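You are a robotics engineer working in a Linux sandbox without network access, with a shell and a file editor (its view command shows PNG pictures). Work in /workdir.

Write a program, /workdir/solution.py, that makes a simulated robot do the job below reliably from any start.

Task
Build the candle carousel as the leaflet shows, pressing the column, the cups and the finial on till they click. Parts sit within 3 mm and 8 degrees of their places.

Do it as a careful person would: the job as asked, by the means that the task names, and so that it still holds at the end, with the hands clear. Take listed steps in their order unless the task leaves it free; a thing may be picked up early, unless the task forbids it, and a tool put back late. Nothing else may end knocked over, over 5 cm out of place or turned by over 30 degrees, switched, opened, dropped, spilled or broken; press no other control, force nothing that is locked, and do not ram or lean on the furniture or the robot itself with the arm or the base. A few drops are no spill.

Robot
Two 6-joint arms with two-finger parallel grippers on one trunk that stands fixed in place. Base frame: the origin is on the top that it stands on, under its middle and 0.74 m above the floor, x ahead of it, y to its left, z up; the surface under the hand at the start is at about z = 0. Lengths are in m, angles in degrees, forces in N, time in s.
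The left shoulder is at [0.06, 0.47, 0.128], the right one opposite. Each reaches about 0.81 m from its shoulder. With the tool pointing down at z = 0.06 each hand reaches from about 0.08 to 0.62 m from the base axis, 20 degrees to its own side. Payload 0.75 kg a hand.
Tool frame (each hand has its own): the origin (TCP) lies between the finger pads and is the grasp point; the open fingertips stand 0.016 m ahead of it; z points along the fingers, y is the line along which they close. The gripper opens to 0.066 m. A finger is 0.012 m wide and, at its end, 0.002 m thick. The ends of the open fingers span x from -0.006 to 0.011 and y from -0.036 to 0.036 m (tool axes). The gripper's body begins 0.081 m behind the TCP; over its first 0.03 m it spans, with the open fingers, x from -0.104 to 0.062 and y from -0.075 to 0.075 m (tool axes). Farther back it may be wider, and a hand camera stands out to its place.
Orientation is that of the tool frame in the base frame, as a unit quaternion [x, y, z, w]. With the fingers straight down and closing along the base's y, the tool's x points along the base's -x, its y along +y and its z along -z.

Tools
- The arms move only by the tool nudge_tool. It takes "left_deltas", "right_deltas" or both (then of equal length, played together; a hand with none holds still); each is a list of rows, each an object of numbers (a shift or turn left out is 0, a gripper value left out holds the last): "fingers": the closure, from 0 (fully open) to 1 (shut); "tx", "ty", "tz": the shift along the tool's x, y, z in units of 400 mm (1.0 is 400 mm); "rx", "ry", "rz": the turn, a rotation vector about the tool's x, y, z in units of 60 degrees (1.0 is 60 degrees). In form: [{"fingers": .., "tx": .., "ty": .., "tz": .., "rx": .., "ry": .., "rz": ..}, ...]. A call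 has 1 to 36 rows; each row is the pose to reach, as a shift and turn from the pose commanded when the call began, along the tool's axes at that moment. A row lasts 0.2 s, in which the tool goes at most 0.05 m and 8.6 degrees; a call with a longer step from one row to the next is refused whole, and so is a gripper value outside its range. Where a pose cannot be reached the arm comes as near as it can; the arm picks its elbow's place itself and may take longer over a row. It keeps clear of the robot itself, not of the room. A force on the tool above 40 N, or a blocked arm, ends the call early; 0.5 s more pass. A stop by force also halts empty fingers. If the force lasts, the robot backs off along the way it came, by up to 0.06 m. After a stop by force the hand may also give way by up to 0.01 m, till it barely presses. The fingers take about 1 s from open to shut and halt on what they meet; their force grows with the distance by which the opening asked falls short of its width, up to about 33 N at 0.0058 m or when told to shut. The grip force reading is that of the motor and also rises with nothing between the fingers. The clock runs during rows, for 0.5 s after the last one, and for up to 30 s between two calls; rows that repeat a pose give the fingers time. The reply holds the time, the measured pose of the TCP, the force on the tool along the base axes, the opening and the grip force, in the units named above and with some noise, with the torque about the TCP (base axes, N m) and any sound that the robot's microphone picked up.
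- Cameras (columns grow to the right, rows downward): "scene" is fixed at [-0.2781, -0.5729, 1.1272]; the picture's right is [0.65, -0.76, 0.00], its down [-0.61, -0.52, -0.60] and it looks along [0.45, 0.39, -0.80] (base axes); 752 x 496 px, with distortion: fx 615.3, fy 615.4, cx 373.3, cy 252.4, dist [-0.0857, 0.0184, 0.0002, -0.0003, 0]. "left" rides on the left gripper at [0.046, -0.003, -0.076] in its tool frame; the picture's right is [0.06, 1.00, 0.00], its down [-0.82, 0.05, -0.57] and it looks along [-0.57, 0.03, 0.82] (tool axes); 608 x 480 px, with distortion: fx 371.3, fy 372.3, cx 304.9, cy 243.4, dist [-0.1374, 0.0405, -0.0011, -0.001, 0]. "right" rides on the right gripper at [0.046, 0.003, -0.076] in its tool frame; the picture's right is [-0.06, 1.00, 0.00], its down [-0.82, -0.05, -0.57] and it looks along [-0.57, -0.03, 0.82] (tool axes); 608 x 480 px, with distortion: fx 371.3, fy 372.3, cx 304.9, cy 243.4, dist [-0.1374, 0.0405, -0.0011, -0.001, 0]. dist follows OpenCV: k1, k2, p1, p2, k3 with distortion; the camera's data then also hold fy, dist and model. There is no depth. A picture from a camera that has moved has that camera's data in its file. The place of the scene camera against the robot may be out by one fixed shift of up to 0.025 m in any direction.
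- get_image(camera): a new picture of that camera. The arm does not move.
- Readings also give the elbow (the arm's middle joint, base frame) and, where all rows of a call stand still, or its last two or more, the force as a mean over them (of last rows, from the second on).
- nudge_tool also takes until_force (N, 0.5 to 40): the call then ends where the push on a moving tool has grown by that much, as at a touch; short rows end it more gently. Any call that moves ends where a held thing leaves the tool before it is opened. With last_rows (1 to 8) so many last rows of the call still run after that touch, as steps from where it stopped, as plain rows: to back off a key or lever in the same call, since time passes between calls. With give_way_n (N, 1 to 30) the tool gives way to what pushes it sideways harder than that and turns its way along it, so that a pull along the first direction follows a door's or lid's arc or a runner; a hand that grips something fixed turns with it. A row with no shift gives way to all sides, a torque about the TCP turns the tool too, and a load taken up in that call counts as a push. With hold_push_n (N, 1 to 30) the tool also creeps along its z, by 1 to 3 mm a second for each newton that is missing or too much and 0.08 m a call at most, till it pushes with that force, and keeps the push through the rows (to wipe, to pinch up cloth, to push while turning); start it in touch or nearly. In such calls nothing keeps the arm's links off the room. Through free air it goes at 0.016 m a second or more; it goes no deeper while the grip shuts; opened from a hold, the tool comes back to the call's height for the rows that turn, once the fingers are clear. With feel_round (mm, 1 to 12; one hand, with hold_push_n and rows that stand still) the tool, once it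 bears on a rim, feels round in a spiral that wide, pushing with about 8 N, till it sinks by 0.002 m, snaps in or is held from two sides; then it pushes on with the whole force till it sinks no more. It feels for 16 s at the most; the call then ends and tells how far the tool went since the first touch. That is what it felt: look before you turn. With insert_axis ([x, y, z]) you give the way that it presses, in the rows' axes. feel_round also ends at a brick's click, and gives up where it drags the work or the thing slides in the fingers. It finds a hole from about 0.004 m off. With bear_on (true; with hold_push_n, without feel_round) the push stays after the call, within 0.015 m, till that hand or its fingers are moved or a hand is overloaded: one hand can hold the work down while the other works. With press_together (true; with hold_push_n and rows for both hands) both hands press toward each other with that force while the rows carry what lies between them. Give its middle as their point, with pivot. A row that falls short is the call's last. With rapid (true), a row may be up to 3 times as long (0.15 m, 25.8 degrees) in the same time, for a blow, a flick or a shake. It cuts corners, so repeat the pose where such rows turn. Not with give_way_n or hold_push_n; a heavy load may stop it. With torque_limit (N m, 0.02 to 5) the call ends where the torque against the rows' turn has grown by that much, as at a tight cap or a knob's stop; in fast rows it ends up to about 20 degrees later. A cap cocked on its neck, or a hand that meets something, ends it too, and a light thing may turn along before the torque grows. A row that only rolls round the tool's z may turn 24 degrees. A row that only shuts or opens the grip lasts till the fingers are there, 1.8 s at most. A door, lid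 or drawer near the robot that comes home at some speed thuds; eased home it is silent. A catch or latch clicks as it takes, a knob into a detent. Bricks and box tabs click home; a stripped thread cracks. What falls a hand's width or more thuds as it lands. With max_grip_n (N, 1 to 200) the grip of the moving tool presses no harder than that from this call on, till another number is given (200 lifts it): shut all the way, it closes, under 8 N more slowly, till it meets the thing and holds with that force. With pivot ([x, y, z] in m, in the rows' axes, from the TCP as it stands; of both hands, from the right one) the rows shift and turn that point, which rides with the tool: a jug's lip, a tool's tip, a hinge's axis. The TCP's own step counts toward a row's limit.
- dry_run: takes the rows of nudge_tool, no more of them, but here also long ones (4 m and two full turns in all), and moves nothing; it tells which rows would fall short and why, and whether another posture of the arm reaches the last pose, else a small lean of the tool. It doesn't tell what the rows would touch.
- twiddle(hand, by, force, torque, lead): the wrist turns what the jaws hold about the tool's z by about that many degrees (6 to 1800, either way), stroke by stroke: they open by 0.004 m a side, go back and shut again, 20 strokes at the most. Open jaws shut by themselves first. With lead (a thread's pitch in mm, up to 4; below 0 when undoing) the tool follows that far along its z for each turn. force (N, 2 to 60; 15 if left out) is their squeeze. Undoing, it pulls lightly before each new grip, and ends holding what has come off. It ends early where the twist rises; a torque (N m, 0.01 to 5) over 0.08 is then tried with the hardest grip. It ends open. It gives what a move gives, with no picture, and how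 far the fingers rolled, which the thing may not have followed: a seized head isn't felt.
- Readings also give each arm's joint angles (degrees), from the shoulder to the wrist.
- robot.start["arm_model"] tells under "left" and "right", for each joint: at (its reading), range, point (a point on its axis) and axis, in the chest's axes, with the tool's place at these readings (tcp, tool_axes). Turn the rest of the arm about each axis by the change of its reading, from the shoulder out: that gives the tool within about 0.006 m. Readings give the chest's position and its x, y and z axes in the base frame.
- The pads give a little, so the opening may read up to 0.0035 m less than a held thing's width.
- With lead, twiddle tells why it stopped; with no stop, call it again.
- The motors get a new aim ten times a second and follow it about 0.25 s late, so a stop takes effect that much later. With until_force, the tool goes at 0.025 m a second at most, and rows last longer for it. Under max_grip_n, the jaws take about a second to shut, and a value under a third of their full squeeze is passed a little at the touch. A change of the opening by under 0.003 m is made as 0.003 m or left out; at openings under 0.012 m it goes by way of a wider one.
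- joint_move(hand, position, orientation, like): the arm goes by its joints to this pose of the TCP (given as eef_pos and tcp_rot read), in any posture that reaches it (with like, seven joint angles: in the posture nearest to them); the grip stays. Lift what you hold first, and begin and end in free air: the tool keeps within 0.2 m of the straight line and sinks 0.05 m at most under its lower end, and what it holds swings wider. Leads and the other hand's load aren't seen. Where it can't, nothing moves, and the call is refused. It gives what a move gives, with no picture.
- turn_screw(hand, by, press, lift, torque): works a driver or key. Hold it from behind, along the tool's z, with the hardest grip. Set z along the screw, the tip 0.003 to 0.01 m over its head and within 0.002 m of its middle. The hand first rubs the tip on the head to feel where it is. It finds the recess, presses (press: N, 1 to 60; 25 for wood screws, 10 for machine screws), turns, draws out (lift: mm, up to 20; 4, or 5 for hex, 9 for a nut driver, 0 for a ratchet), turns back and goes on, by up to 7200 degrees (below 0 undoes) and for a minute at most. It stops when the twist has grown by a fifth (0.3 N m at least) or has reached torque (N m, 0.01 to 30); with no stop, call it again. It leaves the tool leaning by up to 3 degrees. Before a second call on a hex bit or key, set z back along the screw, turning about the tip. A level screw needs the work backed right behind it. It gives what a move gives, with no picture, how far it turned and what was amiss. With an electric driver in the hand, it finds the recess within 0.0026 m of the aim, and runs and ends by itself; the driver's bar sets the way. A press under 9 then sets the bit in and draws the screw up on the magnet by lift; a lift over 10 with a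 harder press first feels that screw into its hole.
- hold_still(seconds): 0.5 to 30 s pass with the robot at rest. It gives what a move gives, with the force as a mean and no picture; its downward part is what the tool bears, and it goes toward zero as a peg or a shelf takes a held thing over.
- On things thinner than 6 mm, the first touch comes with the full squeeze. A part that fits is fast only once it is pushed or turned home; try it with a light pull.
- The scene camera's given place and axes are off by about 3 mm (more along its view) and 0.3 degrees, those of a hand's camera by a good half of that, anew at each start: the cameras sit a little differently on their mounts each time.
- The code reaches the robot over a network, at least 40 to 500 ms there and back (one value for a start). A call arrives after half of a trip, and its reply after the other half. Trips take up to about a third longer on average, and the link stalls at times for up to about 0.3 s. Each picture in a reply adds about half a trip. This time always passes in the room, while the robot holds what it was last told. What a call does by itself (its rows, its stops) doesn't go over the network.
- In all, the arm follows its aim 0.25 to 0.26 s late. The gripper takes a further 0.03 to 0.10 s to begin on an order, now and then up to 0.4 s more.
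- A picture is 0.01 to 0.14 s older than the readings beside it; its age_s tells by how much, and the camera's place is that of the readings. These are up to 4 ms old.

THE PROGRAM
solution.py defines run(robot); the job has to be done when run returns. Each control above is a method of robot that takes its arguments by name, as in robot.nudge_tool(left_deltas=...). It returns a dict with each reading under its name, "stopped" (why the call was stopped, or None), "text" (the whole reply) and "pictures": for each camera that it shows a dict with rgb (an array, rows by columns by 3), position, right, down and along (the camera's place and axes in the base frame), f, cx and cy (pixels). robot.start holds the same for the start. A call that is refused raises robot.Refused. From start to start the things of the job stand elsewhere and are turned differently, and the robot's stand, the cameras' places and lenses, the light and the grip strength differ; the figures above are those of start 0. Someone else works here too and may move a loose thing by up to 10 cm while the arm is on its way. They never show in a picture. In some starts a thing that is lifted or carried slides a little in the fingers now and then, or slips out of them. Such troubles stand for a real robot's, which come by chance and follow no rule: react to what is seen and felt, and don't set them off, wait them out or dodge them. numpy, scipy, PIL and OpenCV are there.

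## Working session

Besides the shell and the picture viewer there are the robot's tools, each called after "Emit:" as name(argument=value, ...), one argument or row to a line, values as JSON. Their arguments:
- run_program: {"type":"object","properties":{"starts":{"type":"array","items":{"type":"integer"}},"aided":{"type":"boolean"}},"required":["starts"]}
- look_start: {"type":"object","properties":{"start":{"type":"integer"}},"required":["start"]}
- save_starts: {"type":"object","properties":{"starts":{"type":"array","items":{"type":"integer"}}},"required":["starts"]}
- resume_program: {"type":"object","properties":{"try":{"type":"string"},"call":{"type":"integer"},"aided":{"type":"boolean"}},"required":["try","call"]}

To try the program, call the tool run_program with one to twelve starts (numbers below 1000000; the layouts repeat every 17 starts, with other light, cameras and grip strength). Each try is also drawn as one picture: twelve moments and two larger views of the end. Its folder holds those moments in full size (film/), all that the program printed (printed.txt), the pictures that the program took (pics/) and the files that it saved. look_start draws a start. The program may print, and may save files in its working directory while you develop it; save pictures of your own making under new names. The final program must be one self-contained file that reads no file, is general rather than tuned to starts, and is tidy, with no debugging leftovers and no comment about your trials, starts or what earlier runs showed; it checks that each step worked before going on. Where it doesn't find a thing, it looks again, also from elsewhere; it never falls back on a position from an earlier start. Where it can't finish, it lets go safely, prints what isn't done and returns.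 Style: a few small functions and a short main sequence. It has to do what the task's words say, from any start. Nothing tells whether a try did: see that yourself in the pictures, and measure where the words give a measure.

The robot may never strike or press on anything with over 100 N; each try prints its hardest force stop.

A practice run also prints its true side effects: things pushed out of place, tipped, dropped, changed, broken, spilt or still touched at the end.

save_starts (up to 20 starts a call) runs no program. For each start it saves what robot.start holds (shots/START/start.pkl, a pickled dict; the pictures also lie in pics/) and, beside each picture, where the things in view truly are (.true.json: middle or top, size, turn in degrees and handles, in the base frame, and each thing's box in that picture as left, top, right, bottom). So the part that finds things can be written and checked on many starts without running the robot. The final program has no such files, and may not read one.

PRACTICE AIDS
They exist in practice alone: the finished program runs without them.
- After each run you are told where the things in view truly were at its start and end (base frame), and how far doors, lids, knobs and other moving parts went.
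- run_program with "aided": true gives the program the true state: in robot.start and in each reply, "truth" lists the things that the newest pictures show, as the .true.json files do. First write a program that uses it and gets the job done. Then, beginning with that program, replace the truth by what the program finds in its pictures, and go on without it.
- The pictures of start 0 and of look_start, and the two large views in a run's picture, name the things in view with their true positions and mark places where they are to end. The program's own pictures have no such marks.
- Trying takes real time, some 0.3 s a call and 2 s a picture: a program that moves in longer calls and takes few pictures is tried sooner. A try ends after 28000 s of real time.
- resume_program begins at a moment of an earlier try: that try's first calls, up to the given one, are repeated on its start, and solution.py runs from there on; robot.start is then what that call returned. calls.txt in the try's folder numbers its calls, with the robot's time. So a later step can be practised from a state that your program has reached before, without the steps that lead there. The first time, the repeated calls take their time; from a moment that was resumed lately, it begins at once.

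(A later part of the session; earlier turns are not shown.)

```bash
cd /workdir/src; cat p4.py p5.py
```

```text
# ---------------------------------------------------------------- planning

PARKED = np.array([0.0, -45, 120, 0, 90, 0])
ROOMY, TIGHT = 10 * MM, 2 * MM


class Relief:
    """A height map of what stands on the table, in cells of one millimetre."""

    CORNER, CELLS = np.array([0, -0.7]), np.array([750, 1400])

    def __init__(self, pieces, floor, leaflet):
        slope = 1.9 * (np.arange(self.CELLS[0]) * MM - leaflet)
        self.heights = np.tile(np.maximum(floor, slope), (self.CELLS[1], 1)).astype(np.float32)
        posts = [ring(radius, height, 12) + [x, y, 0] for x, y, radius, height in
                 [(0.02, 0, 0.06, 1), (0.06, 0.47, 0.07, 0.15), (0.06, -0.47, 0.07, 0.15)]]
        for piece in sorted(pieces + posts, key=lambda piece: piece[:, 2].max()):
            outline = cv2.convexHull(((piece[:, :2] - self.CORNER) / MM).round().astype(np.int32))
            cv2.fillConvexPoly(self.heights, outline, float(max(piece[:, 2].max(), floor)))
        self.heights = np.maximum(self.heights, slope.astype(np.float32))
        self.grown = {}

    def under(self, points, margin):
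        if margin not in self.grown:
            self.grown[margin] = cv2.dilate(self.heights, np.ones((2 * round(margin / MM) + 1,) * 2))
        x, y = np.moveaxis(np.clip((points[..., :2] - self.CORNER) / MM + 0.5, 0, self.CELLS - 1).astype(int), -1, 0)
        return self.grown[margin][y, x]

    def clears(self, points, margin):
        return np.all(points[..., 2] > self.under(points, margin) + margin, -1)

    def admits(self, arm, joints, opening, margin=ROOMY, load=None):
        """Which of these joint angles are within range and keep the arm and its load off everything."""
        joints = np.atleast_2d(joints)
        free = in_range(joints)
        frames = arm.frames(joints[free])
        tips = np.concatenate(both_fingers(FINGER_SKIN, opening) + ([] if load is None else [load]))
        free[free] = (self.clears(apply(frames[:, -1], tips), margin)
                      & self.clears(apply(frames[:, -1], HAND_SKIN), min(ROOMY, 2.5 * margin))
                      & self.clears(apply(frames[:, 2], FOREARM_SKIN), ROOMY))
        return free


def joint_effort(joints, other):
    return norm((joints - other) * [2, 2, 1.5, 1, 1, 0.6], axis=-1)


def travel(arm, relief, goal):
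    """Moves to joint angles by a free way, straight if it can, else by raised detours."""
    arm.resume_aim()
    start, opening, dice = np.clip(arm.joints(), *JOINT_RANGE), arm.read("opening"), np.random.default_rng(0)
    routes, load = [np.array([start, goal])], arm.load and arm.load.skin()
    for size in np.linspace(2, 35, 250):
        detours = start + np.outer(np.sort(dice.random(2)), goal - start)
        detours += size * (dice.normal(0, 0.5, (2, 6)) * [0.5, 1, 1, 1, 1, 1] - [0, 0.7, 0, 0, 0, 0])
        routes.append(np.vstack([start, np.clip(detours, *JOINT_RANGE), goal]))
    for margin in (2 * ROOMY, ROOMY, TIGHT):
        for route in routes:
            path = subdivide(route, 1.5)
            heights = arm.frames(path)[:, -1, 2, 3]
            ends = np.minimum(joint_effort(path, start), joint_effort(path, goal)) < 8
            if (heights.min() > min(heights[0] - 0.005, heights[-1] - 0.005, 0.12)
                    and relief.admits(arm, path[~ends][::4], opening, margin, load).all()
                    and relief.admits(arm, path[~ends], opening, margin, load).all()
                    and relief.admits(arm, path[ends][1:-1], opening, TIGHT, load).all()):
                return arm.follow(path[1:], rest=1)
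    raise Setback(f"the {arm.side} arm has no free way")


def viewpoints(arm, point, distance, azimuths, slants):
    """Joint angles from which the camera sees a point, just above the gap between the fingers."""
    sight = arm.lens() @ turn("x", 10) @ shift(z=distance)
    tools = pointing_down(azimuths, slants - 25)
    tools[:, :3, 3] = point - tools[:, :3, :3] @ sight[:3, 3]
    return arm.solve(tools)


def look_at(arm, relief, point, distance, skip=0):
    """Takes a picture of a point from above; skip asks for another side than the handiest."""
    azimuths, slants = np.mgrid[0:360:15, -40:41:10].reshape(2, -1)
    joints = viewpoints(arm, point, distance, azimuths, slants)
    usable = np.flatnonzero(relief.admits(arm, joints, arm.read("opening"), 2 * ROOMY))
    if not len(usable):
        raise Setback(f"the {arm.side} arm cannot look there")
    costs = joint_effort(joints[usable], arm.joints()) + 4 * abs(slants[usable])
    travel(arm, relief, joints[usable[np.argsort(costs)[7 * skip % len(usable)]]])
    return arm.look()


# ------------------------------------------------------------- calibration

def match_pins(view, spots, yaw):
    """Finds the star's pin pattern, turned about as yaw says: its pose, pin numbers and pixels."""
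    places = view.on_plane(spots, BOARD + PIN_TOPS[1, 2])
    best = None
    for centre, outer in itertools.product(view.on_plane(spots, BOARD + PIN_TOPS[0, 2]), places):
        scale = norm((outer - centre)[:2]) / 0.084
        if abs(scale - 1) < 0.2:
            star = shift(*centre[:2], BOARD) @ turn("z", yaw + wrap(heading(outer - centre) - yaw, 72))
            gaps = norm(apply(star, PIN_TOPS * scale)[:, None, :2] - places[:, :2], axis=2)
            seen = np.flatnonzero(gaps.min(1) < 0.018)
            score = len(seen) - 20 * gaps.min(1)[seen].sum()
            if len(seen) >= 4 and (best is None or score > best[0]):
                best = score, star, seen, spots[gaps.argmin(1)[seen]]
    return best and best[1:]


def fit_calibration(arms, views, matches, star):
    """Adjusts the arms' errors, the views' poses and the star's pose to the pins matched."""
    def adopt(values):
        for arm, errors in zip(arms, values[3:].reshape(len(arms), -1)):
            arm.errors = errors * ERROR_SPREAD
            own = [view for view in views if view.arm is arm]
            for view, camera in zip(own, arm.true_camera(np.array([view.given for view in own]))):
                view.pose = camera
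        return star @ shift(*values[:2] * 0.01) @ turn("z", values[2])

    def misfits(values):
        tops = apply(adopt(values), PIN_TOPS)
        gaps = [(view.project(tops[match[0]]) - match[1]).ravel() for view, match in zip(views, matches) if match]
        return np.concatenate(gaps + [0.3 * values[3:]])

    values = np.zeros(3 + len(arms) * len(ERROR_SPREAD))
    for loss in ("soft_l1", "cauchy"):
        values = least_squares(misfits, values, loss=loss, max_nfev=40).x
    return adopt(values)


def spot_star(arms, relief):
    for skip, y, arm in itertools.product(range(3), (0, 0.12, -0.12), arms):
        view = look_at(arm, relief, [0.3, y, 0.04], 0.3, skip)
        match = match_pins(view, pin_spots(view), 0)
        if match and len(match[1]) >= 5:
            return match[0], arm
        travel(arm, relief, PARKED)
    raise Setback("the star base is not to be seen")


def varied_viewpoints(arm, relief, point, count):
    dice = np.random.default_rng(0)
    joints = np.concatenate([viewpoints(arm, point, distance, dice.uniform(0, 360, 200), dice.uniform(-45, 45, 200))
                             for distance in (0.22, 0.26, 0.31)])
    joints = joints[relief.admits(arm, joints, 0.066, 2 * ROOMY) & (joints[:, 4] > 20)]
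    chosen = [0]
    while len(chosen) < count:
        chosen.append(joint_effort(joints[:, None], joints[chosen]).min(1).argmax())
    return sorted(joints[chosen], key=lambda angles: angles[5])


def calibrate(arms, relief):
    """Learns how each arm truly stands from many views of the star's pins; gives the star's pose."""
    star, first = spot_star(arms, relief)
    views = []
    for arm, count in [(first, 12), (arms[arms[0] is first], 12), (first, 1)]:
        for joints in varied_viewpoints(arm, relief, star[:3, 3] + [0, 0, 0.03], count):
            travel(arm, relief, joints)
            views.append(arm.look())
        travel(arm, relief, PARKED)
    spots = [pin_spots(view) for view in views]
    matches = [match_pins(view, own, heading(star[:, 0])) for view, own in zip(views, spots)]
    star = fit_calibration(arms, views, [match and match[1:] for match in matches], star)
    matches = []
    for view, own in zip(views, spots):
        gaps = norm(view.project(apply(star, PIN_TOPS))[:, None] - np.r_[own, [[-99, -99]]], axis=2)
        seen = np.flatnonzero(gaps.min(1) < 2.5)
        matches.append((seen, own[gaps.argmin(1)[seen]]) if len(seen) >= 3 else None)
    if not matches[-1] or matches.count(None) > 4:
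        raise Setback("the views of the star base do not agree")
    star = fit_calibration(arms, views, matches, star)
    for arm in arms:
        arm.jaws = arm.jaws @ shift(*fingertip_offset([view for view in views if view.arm is arm]))
    return star


# ------------------------------------------------------------ the workshop

STOCK = {COLUMN: 1, CUP: 5, CANDLE: 5, HUB: 1, VANE: 6, FINIAL: 1}
BOARD_EDGES, LEAFLET = (-0.122, 0.2), 0.213     # along x from the star's place on the board
DROOP = 2.6                                     # how far a vane hangs in its hole, and the hub tips under a push


class Part:
    """A part or the seat for one; with a host, it moves along with that."""

    def __init__(self, kind, offset, host=None):
        self.kind, self.offset, self.host = kind, offset, host

    @property
    def pose(self):
        return self.host.pose @ self.offset if self.host else self.offset

    @pose.setter
    def pose(self, pose):
        self.offset = inv(self.host.pose) @ pose if self.host else pose

    def middle(self):
        return apply(self.pose, [self.kind.middle])[0]

    def pieces(self):
        return placed(self.pose, self.kind.pieces + self.kind.bright)

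    def skin(self):
        return apply(self.pose, self.kind.skin)

    def floor(self):
        return min(BOARD, self.skin()[:, 2].min())

    def rides_on(self, other):
        return self is other or (self.host is not None and self.host.rides_on(other))


def leaflet_steps(star):
    """The seats on the star base, step by step."""
    column = Part(COLUMN, shift(z=0.022), star)
    cups = [Part(CUP, shift(*top[:2], 0.022), star) for top in PIN_TOPS[1:]]
    hub = Part(HUB, shift(z=0.152), column)
    return [[column], cups, [Part(CANDLE, shift(z=0.0135), cup) for cup in cups], [hub],
            [Part(VANE, hole @ turn("y", DROOP), hub) for hole in HUB_HOLES], [Part(FINIAL, shift(z=0.034), hub)]]


def loose_part(kind, pose):
    """A part at this pose; a round one is turned so that its y axis is level."""
    return Part(kind, pose if kind.period else shift(*pose[:3, 3]) @ turn("z", heading(pose[:, 2])) @ turn("y", tilt(pose)))


def racks_under(parts):
    """The racks that hold the rows of standing candles and vanes."""
    standing = [part for part in parts if part.kind in (CANDLE, VANE) and tilt(part.pose) < 20]
    racks = []
    for one, other in itertools.combinations(standing, 2):
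        along = (other.pose - one.pose)[:2, 3]
        if one.kind is other.kind and norm(along) < 0.07:
            corners = box((-24, norm(along) / MM + 24), (-24, 24), (0, 40))
            racks.append(apply(shift(*one.pose[:2, 3]) @ turn("z", heading(along)), corners))
    return racks


class Workshop:
    """The two arms and all that is known of the things on the table."""

    def __init__(self, robot):
        self.arms, self.busy = [Arm(robot, "left"), Arm(robot, "right")], None
        self.star = Part(STAR, np.eye(4))
        self.steps = leaflet_steps(self.star)
        self.loose, self.built, self.racks = [], [], []
        self.kit = np.array([0.26, 0])      # where the star stood at first
        self.trouble_spot, self.stumbles, self.dice = None, 0, np.random.default_rng(0)

    def pieces(self, without=()):
        return self.racks + [piece for part in self.loose + self.built if part not in without for piece in part.pieces()]

    def relief(self, without=(), floor=BOARD):
        return Relief(self.pieces(without), floor, self.kit[0] + LEAFLET)

    def lookout(self):
        """A relief that leaves room for things which are not known, or not where they were."""
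        towers = [ring(0.05, part.skin()[:, 2].max(), 12) + [*part.middle()[:2], 0] for part in self.built]
        return Relief(towers + self.pieces(), 0.11, self.kit[0] + LEAFLET)

    def use(self, arm):
        """Parks the other arm, so that only one at a time is over the work."""
        if self.busy not in (arm, None):
            travel(self.busy, self.relief(), PARKED)
        self.busy = arm

    def look(self, point, skip=0, side=None):
        """Takes a picture of a point with an empty hand, by preference the one on that side."""
        arm = min(self.arms, key=lambda arm: (arm.load is not None, arm.sign * (side or point[1])))
        self.use(arm)
        return look_at(arm, self.lookout(), point, 0.3, skip)

    def missing(self, kind):
        return STOCK[kind] - sum(part.kind is kind for part in self.loose + self.built + [
            arm.load for arm in self.arms if arm.load])

    def free(self, seats):
        return [seat for seat in seats if seat not in self.built]


def search_spots(shop):
    """Points to look at and from which side, those round the place of the last trouble first."""
    spots = [np.array([x, shop.kit[1] + y, 0.03]) for y in (0.07, 0.2, 0.33, -0.07, -0.2, -0.33, -0.44)
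             for x in shop.kit[0] + np.array([-0.09, 0.11])]
    if shop.trouble_spot is not None:
        near = np.r_[shop.trouble_spot[:2], 0.03]
        yield from [(near, 0), (near, 3)]
        spots.sort(key=lambda spot: norm(spot - near))
    for skip, spot in itertools.product(range(3), spots):
        yield spot + [0.02 * skip, 0.04 * (skip % 2), 0], skip


def search(shop):
    """Looks over the table, from other sides if need be, till no part is missing."""
    views, found, known = [], {kind: [] for kind in STOCK if shop.missing(kind)}, list(shop.loose)
    for spot, skip in search_spots(shop):
        if len(views) != 1 and not any(shop.missing(kind) for kind in found):
            return
        with contextlib.suppress(Setback):
            views.append(shop.look(spot, skip))
            for piece in [piece for part in known + shop.built[1:] for piece in part.pieces()]:
                views[-1].hide(piece)
            shop.loose = list(known)
            for kind in found:
                found[kind] += sightings(views[-1], kind, kind.rests)
                for floor in (0.009, 0.035) if skip or shop.trouble_spot is not None else ():
                    found[kind] += sightings(views[-1], kind, kind.tumbles, floor)
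                for part in [loose_part(kind, pose) for pose in confirmed(views, kind, found[kind])]:
                    if shop.missing(kind) and part.middle()[0] < shop.kit[0] + LEAFLET + 0.02 and all(
                            norm(part.middle() - other.middle()) > 0.02 for other in shop.loose + shop.built[1:]):
                        shop.loose.append(part)
            say("search", spot, skip, [kind.name for kind in found if shop.missing(kind)], [show(p.pose) for p in shop.loose[len(known):]] if known else "")


# ------------------------------------------------------------ choosing moves

@dataclass
class Handling:
    """How a kind of part is taken and fitted."""
    holds: tuple        # millimetres along its axis where the pads take it, and ahead of the tool's origin
    width: float        # its thickness there
    leans: tuple        # angles between the fingers and its axis at which it can be fitted, the best first
    entry: float        # how far it sinks from the first touch to its seat
    press: float        # the hardest push that it gets, in newtons
    clicks: bool = False


LEANS = (0, -15, 15, -30, 30, -45, 45, -60, 60)
HANDLING = {
    COLUMN: Handling(((80, 10), (92, 10), (105, 10), (68, 10)), 0.018, (-60, -52, -68, -45, -76, -85), 0.014, 31, True),
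    CUP: Handling(((24, 9), (5, 10)), 0.0206, LEANS[:7], 0.008, 31, True),
    CANDLE: Handling(((50, 8), (50, 15)), 0.014, LEANS, 0.0155, 6),
    HUB: Handling(((28, 9),), 0.018, LEANS[:7], 0.028, 8),
    VANE: Handling(((19.5, 11), (19, 15)), 0.011, LEANS, 0.016, 8),
    FINIAL: Handling(((18.5, 10),), 0.022, LEANS + (-52, 52, -68, 68), 0.008, 31, True),
}
PAD, CAMERA = np.array([0.0028, 0, 0.011]), np.array([0.046, 0, -0.076])    # in the tool frame
SLACK, STAND_OFF, LIFT = 0.014, 0.055, 0.04
HANDY, UNFIT = 4, 100       # costs below which a move is made at once, and of a grip in which no part can be fitted


def fingers_fit(kind, tool):
    points = apply(tool, np.concatenate(both_fingers(skin([FINGER], 2 * MM), HANDLING[kind].width + 3 * MM)))
    hulls = [ConvexHull(piece).equations for piece in kind.pieces]
    return all((points @ hull[:, :3].T + hull[:, 3]).max(1).min() > 0 for hull in hulls)


@functools.cache
def grips(kind):
    """Tool poses in a part's frame, by hold and lean, then by turns that look the same, then by the others.

    Their ranks are worse where the camera looks along the part's axis or a vane's blade hides its peg."""
    how, tools, ranks = HANDLING[kind], [], []
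    spins = np.arange(0, 360, 90 if kind is VANE else 15).reshape(int(360 / (kind.period or 15)), -1)
    for (number, (height, depth)), lean in itertools.product(enumerate(how.holds), {*how.leans, *range(-165, 181, 15)}):
        tools.append(shift(z=height * MM) @ pointing_down(spins, lean) @ shift(-PAD[0], 0, -depth * MM))
        x, y, z = apply(tools[-1][0], [CAMERA])[:, 0].T
        blind = np.clip(1.5 - np.hypot(x, y) / abs(z) / 0.25, 0, 1)
        rank = 0.15 * number + (0.1 * how.leans.index(lean) if lean in how.leans else UNFIT)
        rank += 3 * np.maximum(blind, x > 0.01) if kind is VANE else 0.7 * blind
        ranks.append(np.where([fingers_fit(kind, tool) for tool in tools[-1][0]], rank, np.inf))
    usable = np.isfinite(ranks).any(1)
    return np.array(tools)[usable], np.array(ranks)[usable]


def awkwardness(arm, relief, kind, tools, slack=SLACK, margin=TIGHT):
    """What it costs to take or leave a part with each of these tool poses; infinite if it cannot be done."""
    shape, tools, opening = tools.shape[:-2], tools.reshape(-1, 4, 4), HANDLING[kind].width + slack
    joints = arm.solve(tools)
    usable, room = abs(tools[:, 2, 1]) < 0.35, np.full(joints.shape, np.inf)
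    for poses in (tools, tools @ shift(z=-0.02), tools @ shift(z=-STAND_OFF), shift(z=LIFT) @ tools):
        angles = arm.solve(poses)
        usable[usable] = relief.admits(arm, angles[usable], opening, margin)
        usable &= abs(angles - joints).max(1) < 40
        room = np.fmin(room, np.minimum(angles - JOINT_RANGE[0], JOINT_RANGE[1] - angles))
    costs = np.maximum(0, 1 - room / [10, 10, 20, 60, 20, 15]) ** 2 @ [1, 1, 2.5, 1, 1, 1] + 6 * abs(tools[:, 2, 1])
    for more, cost in [(4 * MM, 0.8), (8 * MM, 0.4)]:
        costs[usable] += cost * ~relief.admits(arm, arm.solve(shift(z=more) @ tools[usable]), opening, more)
    return np.where(usable, costs, np.inf).reshape(shape)


def grip_costs(shop, part):
    """The awkwardness of every grip on a part, for both arms; after setbacks, chance makes for other grips."""
    relief, tools = shop.relief([part], part.floor()), part.pose @ grips(part.kind)[0]
    costs = np.array([awkwardness(arm, relief, part.kind, tools) for arm in shop.arms])
    return costs + 0.6 * max(shop.stumbles - 1, 0) * shop.dice.random(costs.shape)


def placing_costs(shop, arm, place):
    """The awkwardness of leaving the load at a place as it is held, for its turns that look the same; and those."""
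    spins = turn("z", np.arange(0, 360, place.kind.period or 5))
    relief, tools = shop.relief(floor=place.floor()), place.pose @ spins @ inv(arm.load.pose)
    return np.minimum(awkwardness(arm, relief, place.kind, tools),
                      awkwardness(arm, relief, place.kind, tools, SLACK / 3, 0) + 1), spins


def best_move(kind, taking, leaving, fitting=True):
    """The cost, arm number and grip of the handiest way to bring a part from one place to another."""
    tools, ranks = grips(kind)
    ranks = np.where(np.isfinite(ranks) & (not fitting), 0, np.where(ranks < UNFIT, ranks, np.inf))
    costs = taking + (leaving.min(2) + ranks)[:, :, None]
    best = np.unravel_index(costs.argmin(), costs.shape)
    return costs[best], best[0], tools[best[1:]]


def resting_places(shop, kind):
    """Free places on the board where a part could be laid down, in random order."""
    relief = shop.relief(floor=0)
    for x, y, yaw in shop.dice.uniform([BOARD_EDGES[0], -0.3, 0], [BOARD_EDGES[1], 0.3, 360], (1200, 3)):
        rest = kind.tumbles[shop.dice.integers(len(kind.tumbles))]
        place = loose_part(kind, shift(*shop.kit + [x, y], BOARD) @ at_rest(kind, rest, yaw))
        span = place.skin()[:, 0] - shop.kit[0]
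        if (BOARD_EDGES[0] + 0.02 < span.min() and span.max() < BOARD_EDGES[1] - 0.02
                and relief.under(place.skin(), 2 * ROOMY).max() < 0.005):
            yield place


def detour(shop, later, part, seat, to_beat):
    """The best move of a part to a place from which it can go on to its seat, or at least lies more upright.

    later is the workshop as it will be when the part goes on. Gives the place, the arm's number and the grip."""
    kind, taking, leaving, options = part.kind, grip_costs(shop, part), grip_costs(later, seat), []
    places = [Part(kind, other.offset, other.host) for other in shop.free(sum(shop.steps, []))
              if other.kind is kind is CANDLE and other is not seat]
    for place in itertools.chain(places, resting_places(later, kind) if np.isfinite(taking).any() else ()):
        first, *move = best_move(kind, taking, grip_costs(shop, place), place.host is not None)
        if np.isfinite(first):
            second = best_move(kind, grip_costs(later, place), leaving)[0]
            if tilt(place.pose) < tilt(part.pose) - 25:
                second = min(second, 20 + tilt(place.pose) / 10)
            options.append((first + second + 3 * norm(place.middle() - part.middle()) + (not place.host), place, *move))
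        if sum(option[0] < 20 for option in options) > 11:
            break
    cost, *move = min(options, key=lambda option: option[0], default=[np.inf])
    say("detour", cost, to_beat, len(options))
    return move if cost < to_beat else None


def next_move(shop, seats):
    """Picks a loose part, where it goes, the arm's number and the grip; the hardest move comes first."""
    kind = seats[0].kind
    parts = [part for part in shop.loose if part.kind is kind]
    if not parts:
        raise Setback(f"no {kind.name} is to be seen")
    taking, leaving = [grip_costs(shop, part) for part in parts], [grip_costs(shop, seat) for seat in seats]
    moves = [[best_move(kind, one, other) for other in leaving] for one in taking]
    costs = np.minimum([[move[0] for move in row] for row in moves], UNFIT)
    pairs = zip(*linear_sum_assignment(costs))
    for p, s in sorted(pairs, key=lambda pair: (kind is VANE and costs[pair] > HANDY, -costs[pair])):
        if move := costs[p, s] > HANDY and detour(shop, shop, parts[p], seats[s], costs[p, s] + 1):
            return parts[p], *move
        if costs[p, s] < UNFIT:
            return parts[p], seats[s], *moves[p][s][1:]
    raise Setback(f"no hand can bring a {kind.name} to its seat")


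def finial_moves(shop):
    """A move that brings the finial to a handier place, if the fan or the leaflet would be in the way later."""
    *steps, vanes, (seat,) = shop.steps
    later = copy.copy(shop)
    later.built = [shop.star] + sum(steps, vanes) + [Part(VANE, turn("z", 30) @ vane.offset, vane.host) for vane in vanes]
    for part in [part for part in shop.loose if part.kind is FINIAL]:
        cost = best_move(FINIAL, grip_costs(later, part), grip_costs(later, seat))[0]
        if move := cost > HANDY and detour(shop, later, part, seat, min(cost + 1, 20)):
            yield part, *move


def fan_turn(shop, seats):
    """By how much the hub has to be turned for a vane to go in handily."""
    hub, offset, costs = seats[0].host, seats[0].host.offset, {}
    holding = [arm for arm in shop.arms if arm.load and arm.load.kind is VANE]
    taking = [grip_costs(shop, part) for part in shop.loose if part.kind is VANE and not holding]
    for angle in sorted(range(-180, 180, 15), key=abs):
        hub.offset = offset @ turn("z", angle)
        leaving = np.min([grip_costs(shop, seat) for seat in seats], axis=0) if taking else None
        costs[angle] = min([best_move(VANE, one, leaving)[0] for one in taking] + [UNFIT] + [
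            placing_costs(shop, arm, seat)[0].min() for arm in holding for seat in seats])
        if costs[0] < HANDY:
            break
    hub.offset = offset
    risks = {angle: min(max(costs.get(wrap(angle + step), 0) for step in (-15, 15)), 10) for angle in costs}
    return min(costs, key=lambda angle: costs[angle] + abs(angle) / 90 + bool(angle) * 0.3 * risks[angle])
```

```bash
cd /workdir/src; cat p6.py p7.py
```

```text
# --------------------------------------------------------- looking closely

NEAR_REACHES = (16, 10, 6, 4, 3, 2, 2)          # how far edges are sought in close views, pixels, round by round
HOST_SPREAD = {STAR: (3, 3, 1, 0.1, 0.1, 2), CUP: (0.7, 0.7, 0.3, 0.5, 0.5, 0),
               COLUMN: (0.5, 0.5, 0.5, 1, 1, 0), HUB: (1.5, 1.5, 1.5, 2, 2, 10)}


def open_wide(arm, relief):
    """Opens the fingers as far as there is room, for a better view."""
    for opening in (0.066, 0.054, 0.044):
        if relief.admits(arm, arm.joints(), opening, 3 * TIGHT)[0]:
            return arm.set_opening(opening)


def refit(shop, part, views):
    """Updates a loose part's pose from close by; it counts as missing if the last picture lacks it."""
    screens = shop.pieces([part])
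    pose, _, _ = fit_pose(views, part.kind, part.pose, FAMILIAR, NEAR_REACHES, screens)
    _, share, shown = fit_pose(views[-1:], part.kind, pose, FAMILIAR, (3, 2), screens)
    say("refit", part.kind.name, f"{share:.2f} {shown:.2f}", (pose - part.pose)[:3, 3] / MM, show(pose), draw=(views[-1], part.kind, pose))
    if share < 0.55:
        shop.loose.remove(part)
        raise Setback(f"a {part.kind.name} is not where it was")
    part.pose = loose_part(part.kind, pose).pose


def refit_host(shop, host, views):
    """Updates the pose of a built part together with all that rides on it."""
    fan = shop.steps[3][0]
    group = [part for part in shop.built if part.rides_on(host) and part.rides_on(fan) == (host is fan)]
    frame, fits = host.pose, []
    for swing in sorted(range(-180, 180, 12), key=abs) if host.kind is HUB else (0,):
        start = frame @ turn("z", swing) @ inv(frame)
        change, share, shown = fit_outlines(views, [(part.kind, start @ part.pose) for part in group], frame,
                                            HOST_SPREAD[host.kind], NEAR_REACHES[1:], shop.pieces(group), 3)
        fits.append((share - abs(swing) / 2000, shown, change @ start @ host.pose))
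        if share > 0.62:
            break
    share, shown, pose = max(fits, key=lambda fit: fit[0])
    say("host", host.kind.name, f"{share:.2f} {shown:.2f}", (pose - host.pose)[:3, 3] / MM, show(pose), len(fits), draw=(views[-1], host.kind, pose))
    if share < 0.45 and shown > 0.05:
        raise Setback(f"the {host.kind.name} is not where it was")
    host.pose = pose


def squared(kind, held):
    """The pose in the hand that a part takes when the pads close on it."""
    axis = held[:3, 2]
    swing = np.cross(axis, axis * [1, 0, 1] / norm(axis[::2]))
    centre = apply(held, apply(inv(held), [PAD]) * [0, 0, 1])[0]
    held = shift(*centre * [1, 0, 1]) @ motion(np.r_[0, 0, 0, np.degrees(swing)]) @ shift(*-centre) @ held
    return held @ turn("z", wrap(heading(held[1, :2]), 90)) if kind is VANE else held


def has_load(arm):
    return arm.read("opening") > HANDLING[arm.load.kind].width - 6 * MM


def check_hold(arm):
    """Measures how the load lies in the hand; gives the picture with the load masked."""
    kind = arm.load.kind
    if not has_load(arm):
        raise Setback(f"the {kind.name} is not in the hand")
    view, fits, held = arm.look(), [], squared(kind, arm.load.pose)
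    tool = view.pose @ inv(arm.lens())
    frame = tool @ shift(*PAD) @ turn("y", np.degrees(np.arctan2(held[0, 2], held[2, 2])))
    for slide, swing in itertools.product((0, -5 * MM, 5 * MM, -10 * MM), (0, 12, -12, 25, -25)):
        pose = frame @ shift(z=slide) @ turn("y", swing) @ inv(frame) @ tool @ held
        spread = (1.5, 0.2, 1.5, 0.7, 3, 1 if kind.period else 0)
        change, share, shown = fit_outlines([view], [(kind, pose)], frame, spread, NEAR_REACHES)
        fits.append((share - 0.12 * bool(fits), change @ pose))
        if fits[-1][0] > 0.75:
            break
    share, pose = max(fits, key=lambda fit: fit[0])
    say("hold", kind.name, f"{share:.2f} {shown:.2f} {len(fits)} open {arm.read('opening')}", (inv(tool) @ pose - held)[:3, 3] / MM, rotation_vector(inv(tool) @ pose @ inv(held)), draw=(view, kind, pose))
    arm.load.pose = inv(tool) @ pose
    for piece in placed(pose, kind.pieces):
        view.hide(piece)
    return view


def examine(shop, seat, views):
    """Notes whether a part sits in this seat, lies there amiss or is not there."""
    screens = shop.pieces([seat])
    pose, share, shown = fit_pose(views, seat.kind, seat.pose, FAMILIAR, NEAR_REACHES, screens)
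    off = inv(seat.pose) @ pose
    say("examine", seat.kind.name, f"{share:.2f} {shown:.2f}", off[:3, 3] / MM, f"{tilt(off):.1f}", draw=(views[-1], seat.kind, pose))
    there = share > (0.4 if seat in shop.built else 0.62)
    amiss = norm(off[:3, 3]) > 4.5 * MM or tilt(off) > 10 or HANDLING[seat.kind].clicks
    if shown > 0.2 and seat in shop.built and (not there or (amiss and share > 0.62)):
        shop.built.remove(seat)
    if shown > 0.2 and there and shop.missing(seat.kind) and seat not in shop.built:
        shop.loose.append(loose_part(seat.kind, pose)) if amiss else shop.built.append(seat)


# ------------------------------------------------------- taking and fitting

CAPTURE = 1.5 * MM      # how far a peg may be off its hole


def nearest_grip(part, tool, grip):
    """The tool pose for a grip, turned about a round part's axis to lie nearest to the given one."""
    tools = part.pose @ turn("z", np.arange(0, 360, part.kind.period or 1)) @ grip
    return tools[norm(rotation_vector(inv(tool) @ tools), axis=1).argmin()]


def close_in(arm, tool):
    arm.settle(tool @ shift(z=-0.017), within=1.5 * MM)
    arm.glide(tool @ shift(z=-0.003), 0.25)
    arm.settle(tool, within=0.8 * MM)


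def take(shop, arm, part, grip):
    """Picks a loose part up."""
    tool = part.pose @ grip
    travel(arm, shop.relief(), arm.solve(tool @ shift(z=-STAND_OFF)))
    open_wide(arm, shop.relief([part], part.floor()))
    views = [arm.look()]
    refit(shop, part, views)
    arm.set_opening(HANDLING[part.kind].width + SLACK)
    arm.glide(nearest_grip(part, tool, grip) @ shift(z=-0.022))
    refit(shop, part, views + [arm.look()])
    tool = nearest_grip(part, tool, grip)
    close_in(arm, tool)
    say("grasp err", (inv(tool) @ arm.tool())[:3, 3] / MM, arm.read("wrist_force"), arm.joints())
    shop.loose.remove(part)
    arm.load, arm.clicked = Part(part.kind, squared(part.kind, inv(arm.tool()) @ part.pose)), False
    arm.set_opening(0)
    arm.glide(shift(z=LIFT) @ tool, 0.25)


def withdraw(arm):
    """Draws the hand back along its fingers, as far as the arm lets it."""
    tools = np.array([arm.tool() @ shift(z=-share * STAND_OFF) for share in np.linspace(1, 0.3, 8)])
    arm.glide(tools[in_range(arm.solve(tools), 2).argmax()], 0.3)


def let_go(arm, relief):
    opening, arm.load = HANDLING[arm.load.kind].width + SLACK, None
    arm.set_opening(opening if relief.admits(arm, arm.joints(), opening, 0)[0] else opening - SLACK / 2)
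    withdraw(arm)


def best_place(shop, arm, places):
    """The first of these places that the arm can bring its load to, with the handiest turn about its axis."""
    for place in places:
        costs, spins = placing_costs(shop, arm, place)
        if np.isfinite(costs.min()):
            return place, spins[costs.argmin()]
    raise Setback(f"the {arm.load.kind.name} cannot be set down as it is held")


def spy_on_host(shop, arm, seat, tool, view):
    """Moves to where the camera sees the seat and its host past the fingers and the load."""
    steps = shop.dice.uniform([-70, -90, -90, 0, -35, 0], [20, 90, 20, 0, 15, 0], (600, 6)) * shop.dice.random((600, 1))
    tools = np.array([tool @ motion(step * [MM, MM, MM, 1, 1, 1]) for step in steps])
    rim = apply(seat.pose, np.r_[ring(0.016, 0, 12), ring(0.004, HANDLING[seat.kind].entry, 12)])
    host, relief, joints, merit = seat.host.skin()[::5], shop.relief(), arm.solve(tools), -norm(steps, axis=1) / 400
    for index, camera in enumerate(tools @ arm.lens()):
        view.pose = camera
        merit[index] += 0.7 * view.shows(view.project(rim)).mean() + view.shows(view.project(host)).mean()
    merit[~relief.admits(arm, joints, arm.read("opening"), ROOMY, arm.load.skin())] = -np.inf
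    if np.isinf(merit.max()):
        raise Setback(f"the seat of the {seat.kind.name} cannot be looked at")
    travel(arm, relief, joints[merit.argmax()])


def sink(arm, how, tip, goal):
    """Lowers a point of the tool to the goal, steering while it is free and pressing where it is held up.

    Tells whether it went home, and where it first touched."""
    def gap():
        return apply(arm.tool(), [tip])[0] - goal

    plunge, height = arm.plunger(tip), gap()[2]
    depth, aside, force, touch, waits = 0, np.zeros(2), 0, None, 4
    while not arm.clicked and arm.read("wrist_force")[2] < how.press + 3 and gap()[2] > -9 * MM:
        held_up = depth - (height - gap()[2]) > 4.5 * MM
        if touch is None and (held_up or gap()[2] < how.entry - MM):
            touch = gap()[:2]
        if touch is None:
            aside -= 0.7 * gap()[:2]
        if held_up:
            force += how.press / 7
        elif touch is None and waits and gap()[2] < how.entry + 5 * MM and norm(gap()[:2]) > 0.7 * MM:
            waits -= 1
        else:
            depth += 2.5 * MM
        half_way = 1.5 * MM < gap()[2] < how.entry - 5.5 * MM
        if force > how.press * (1.5 if how.clicks else 1 if half_way else 0.35):
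            break
        plunge(depth, aside, force)
        say(f"  down {depth / MM:.1f} {force:.0f}", gap() / MM, arm.read("wrist_force"))
    home = arm.clicked if how.clicks else -9 * MM < gap()[2] < 2.5 * MM
    return home, gap()[:2] if touch is None else touch


def entry_pose(seat):
    """The pose in which a part is pushed into its seat; the hub tips toward a vane that bears on it."""
    if seat.kind is not VANE:
        return seat.pose
    return shift(*seat.pose[:3, 3]) @ turn("z", heading(seat.pose[:, 0])) @ turn("y", DROOP)


def insert(shop, arm, seat, spin):
    """Tries spot after spot round the seat, the likeliest first, till the load goes in."""
    def caught(spot):
        return np.exp(-(norm(spots - spot, axis=1) / CAPTURE) ** 4)

    how, foot = HANDLING[seat.kind], np.array([0, 0, seat.kind.corners[:, 2].min()])
    spots = np.mgrid[-4:4.1:0.5, -4:4.1:0.5].reshape(2, -1).T * MM
    odds = np.exp(-norm(spots, axis=1) / MM)
    for _ in range(3 if how.clicks else 6):
        arm.glide(shift(z=how.entry + 12 * MM) @ entry_pose(seat) @ spin @ inv(arm.load.pose), 0.25)
        view = check_hold(arm)
        if seat.host.kind is HUB:
            refit_host(shop, seat.host, [view])
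        spot = max(spots, key=lambda spot: caught(spot) @ odds)
        pose, tip = entry_pose(seat) @ spin, apply(arm.load.pose, [foot])[0]
        goal = apply(seat.pose, [foot + [0, 0, how.entry]])[0] + [*spot, -how.entry]
        hover = shift(*goal + [0, 0, how.entry + 10 * MM] - apply(pose, [foot])[0]) @ pose
        arm.settle(hover @ inv(arm.load.pose), tip, MM)
        say("hover", spot / MM, (apply(arm.tool(), [tip])[0] - goal) / MM, arm.joints())
        home, touch = sink(arm, how, tip, goal)
        say("touch", seat.kind.name, home, touch / MM, arm.read("wrist_force")[2])
        arm.relax()
        if home:
            return
        odds *= 1 - 0.85 * caught(spot + touch)
    raise Setback(f"the {seat.kind.name} does not go into its seat")


def fit(shop, arm, seat, spin, view):
    """Carries the load to a seat, puts it in, lets go and looks whether it sits there."""
    spy_on_host(shop, arm, seat, shift(z=LIFT) @ seat.pose @ spin @ inv(arm.load.pose), view)
    views = [check_hold(arm)]
    if seat.host.kind in (CUP, COLUMN):
        refit_host(shop, shop.star, views)
    refit_host(shop, seat.host, views)
    travel(arm, shop.relief(), arm.reach(shift(z=LIFT) @ seat.pose @ spin @ inv(arm.load.pose)))
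    insert(shop, arm, seat, spin)
    shop.built.append(seat)
    let_go(arm, shop.relief([seat]))
    open_wide(arm, shop.relief())
    views = [arm.look()]
    if seat.kind in (HUB, VANE):
        refit_host(shop, seat if seat.kind is HUB else seat.host, views)
    if not arm.clicked:
        examine(shop, seat, views)
    if seat not in shop.built:
        raise Setback(f"the {seat.kind.name} did not stay in its seat")


def lay_down(shop, arm, place, spin):
    """Sets the load down on the board and notes how it lies."""
    tool = place.pose @ spin @ inv(arm.load.pose)
    travel(arm, shop.relief(), arm.reach(shift(z=LIFT) @ tool))
    arm.glide(shift(z=12 * MM) @ tool, 0.25)
    check_hold(arm)
    sink(arm, Handling((), 0, (), 0, 3), arm.load.middle(), place.middle())
    arm.relax()
    let_go(arm, shop.relief(floor=0))
    shop.loose.append(place)
    open_wide(arm, shop.relief())
    refit(shop, place, [arm.look()])


def deliver(shop, arm, places):
    """Brings the load to the first of these places that it can go to, or else to any free place."""
    view = check_hold(arm)
    place, spin = best_place(shop, arm, itertools.chain(places, resting_places(shop, arm.load.kind)))
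    say("to", show(place.pose), bool(place.host))
    fit(shop, arm, place, spin, view) if place.host else lay_down(shop, arm, place, spin)


def move(shop, part, place, number, grip):
    arm = shop.arms[number]
    say("MOVE", part.kind.name, arm.side, "from", show(part.pose), "to", show(place.pose), bool(place.host), "lean", round(np.degrees(np.arctan2(-grip[2, 0], -grip[2, 2]))))
    shop.use(arm)
    take(shop, arm, part, grip)
    deliver(shop, arm, [place])


def turn_fan(shop, hub, angle):
    """Turns the hub, by sixty degrees at the most, with a vane that lies loosely between the fingers."""
    axis, options, play = shift(*hub.pose[:3, 3]), [], np.sign(angle) * 9
    arc = axis @ turn("z", np.linspace(0, np.clip(angle, -60, 60) + play, 8)) @ inv(axis)
    astride = grips(VANE)[0][:, 0, ::2][grips(VANE)[1][:, ::2] < UNFIT]
    vanes = [part for part in shop.built if part.host is hub]
    for vane, arm in itertools.product(vanes, [arm for arm in shop.arms if not arm.load]):
        tools = arc[:, None] @ vane.pose @ astride
        joints, relief = arm.solve(tools), shop.relief(vanes)
        costs = awkwardness(arm, shop.relief([vane]), VANE, tools[0]) + awkwardness(arm, relief, VANE, tools[-1])
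        costs[~(in_range(joints).all(0) & (abs(np.diff(joints, axis=0)).max((0, 2)) < 25))] = np.inf
        options.append((costs.min(), arm, vane, astride[costs.argmin()]))
    cost, arm, vane, grip = min(options, key=lambda option: option[0], default=[np.inf] * 4)
    if np.isinf(cost):
        raise Setback("no hand can turn the hub")
    say("TURN", angle, cost, arm.side, show(vane.pose))
    shop.use(arm)
    travel(arm, shop.relief(), arm.solve(vane.pose @ grip @ shift(z=-STAND_OFF)))
    open_wide(arm, shop.relief())
    refit_host(shop, hub, [arm.look()])
    arm.set_opening(0.022)
    arm.glide(vane.pose @ grip @ shift(z=-0.022))
    close_in(arm, vane.pose @ grip)
    arc = arc[:2 + np.cumprod(in_range(arm.solve(arc[2:] @ vane.pose @ grip @ shift(z=-STAND_OFF)))).sum()]
    arm.follow(arm.reach(arc[1:] @ vane.pose @ grip), 0.25, rest=1)
    hub.pose = arc[-1] @ hub.pose @ turn("z", -play)
    withdraw(arm)
    open_wide(arm, shop.relief())
    refit_host(shop, hub, [arm.look()])


# ------------------------------------------------------------------ the job

PATIENCE = 8        # setbacks in a row after which the work is given up


def prepare(shop):
    """Calibrates the arms and finds the star base and the parts."""
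    high = shop.lookout()
    for arm in shop.arms:
        travel(arm, high, PARKED)
    shop.star.pose = calibrate(shop.arms, high)
    shop.built, shop.kit, shop.trouble_spot = [shop.star], shop.star.pose[:2, 3], None
    search(shop)
    shop.racks = racks_under(shop.loose)
    say(show(shop.star.pose), {kind.name: shop.missing(kind) for kind in STOCK}, [arm.jaws[:3, 3] / MM for arm in shop.arms])


def back_off(shop, arm):
    """Takes the arm out of the work; it keeps its load unless that is lost or has clicked home."""
    shop.trouble_spot = arm.tool()[:3, 3]
    if arm.load:
        arm.set_opening(0)
        if arm.clicked and HANDLING[arm.load.kind].clicks:
            seats = [seat for seat in shop.free(sum(shop.steps, [])) if seat.kind is arm.load.kind]
            shop.built.append(min(seats, key=lambda seat: norm(seat.middle() - shop.trouble_spot)))
            let_go(arm, shop.relief(shop.built[-1:]))
        elif not has_load(arm):
            arm.load = None
    if not shop.relief().admits(arm, arm.joints(), arm.read("opening"), ROOMY, arm.load and arm.load.skin())[0]:
        with contextlib.suppress(Setback):
            arm.glide(shift(z=LIFT) @ arm.tool() if arm.load else arm.tool() @ shift(z=-0.03), 0.25)
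    travel(arm, shop.relief(), PARKED)
    if not arm.load:
        arm.set_opening(0.066)


def find_star(shop, views):
    """Measures the star base where it was, or else where it has been moved to."""
    with contextlib.suppress(Setback):
        return refit_host(shop, shop.star, views)
    found = [sighting for view in views for sighting in sightings(view, STAR, STAR.rests, BOARD)]
    for pose in confirmed(views, STAR, found):
        yaw = heading(shop.star.pose[:, 0])
        shop.star.pose = shift(*pose[:2, 3], BOARD) @ turn("z", yaw + wrap(heading(pose[:, 0]) - yaw, 72))
        return refit_host(shop, shop.star, views)
    raise Setback("the star base is not to be seen")


def inspect(shop):
    """Looks at the carousel from both sides and notes what sits on it."""
    top = max(part.skin()[:, 2].max() for part in shop.built)
    point = np.r_[shop.star.pose[:2, 3], max(0.04, top - 0.1)]
    sides = (1, -1) if shop.busy is shop.arms[0] else (-1, 1)
    views = [shop.look(point + [0, 0.02 * side, 0], 2 * shop.stumbles + (side < 0), side) for side in sides]
    find_star(shop, views)
    for seats in shop.steps:
        for seat in seats:
            if seat.kind is HUB and seat in shop.built:
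                with contextlib.suppress(Setback):
                    refit_host(shop, seat, views)
            bare = not any(part.host is seat for part in shop.built)
            if bare and not (seat in shop.built and HANDLING[seat.kind].clicks):
                examine(shop, seat, views)
        if shop.free(seats):
            break


def advance(shop, seats):
    """Makes the next move toward filling these seats."""
    if seats[0].kind is VANE and len(seats) < STOCK[VANE] and (angle := fan_turn(shop, seats)):
        return turn_fan(shop, seats[0].host, angle)
    for arm in shop.arms:
        if arm.load:
            shop.use(arm)
            return deliver(shop, arm, [seat for seat in seats if seat.kind is arm.load.kind and shop.stumbles % 3])
    move(shop, *next_move(shop, seats))


def build(shop):
    """Works through the leaflet's steps from where the work stands, and checks the result."""
    for seats in shop.steps:
        if shop.free(seats) and seats[0].kind in (CUP, CANDLE, HUB) and not any(arm.load for arm in shop.arms):
            for early in finial_moves(shop):
                move(shop, *early)
        for _ in range(4 * len(seats) + 4):
            if count := len(shop.free(seats)):
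                advance(shop, shop.free(seats))
                shop.stumbles *= len(shop.free(seats)) == count
                checkpoint(shop)
        if shop.free(seats):
            raise Setback(f"the moves do not bring the {seats[0].kind.name} to its seat")
    inspect(shop)
    if shop.free(sum(shop.steps, [])):
        raise Setback("a part has left its seat")


def take_stock(shop):
    """Finds out how things stand, at the start or after a setback."""
    if not shop.built:
        return prepare(shop)
    if shop.busy:
        back_off(shop, shop.busy)
    inspect(shop)
    search(shop)


def finish(shop, troubles):
    """Sets down what is still held, takes the hands clear and tells what is not done."""
    for arm in shop.arms:
        with contextlib.suppress(*troubles):
            shop.use(arm)
            back_off(shop, arm)
            if arm.load:
                deliver(shop, arm, [])
                back_off(shop, arm)
    undone = [seat.kind.name for seat in shop.free(sum(shop.steps, []))]
    print("Not fitted: " + ", ".join(undone) if undone else "The carousel is built.")


def run(robot):
    shop, troubles = Workshop(robot), (Setback, robot.Refused)
    while shop.stumbles < PATIENCE:
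        try:
            take_stock(shop)
            build(shop)
            break
        except troubles as trouble:
            print("Setback:", trouble)
            say("SETBACK", trouble)
            shop.stumbles += 1
    finish(shop, troubles)
```

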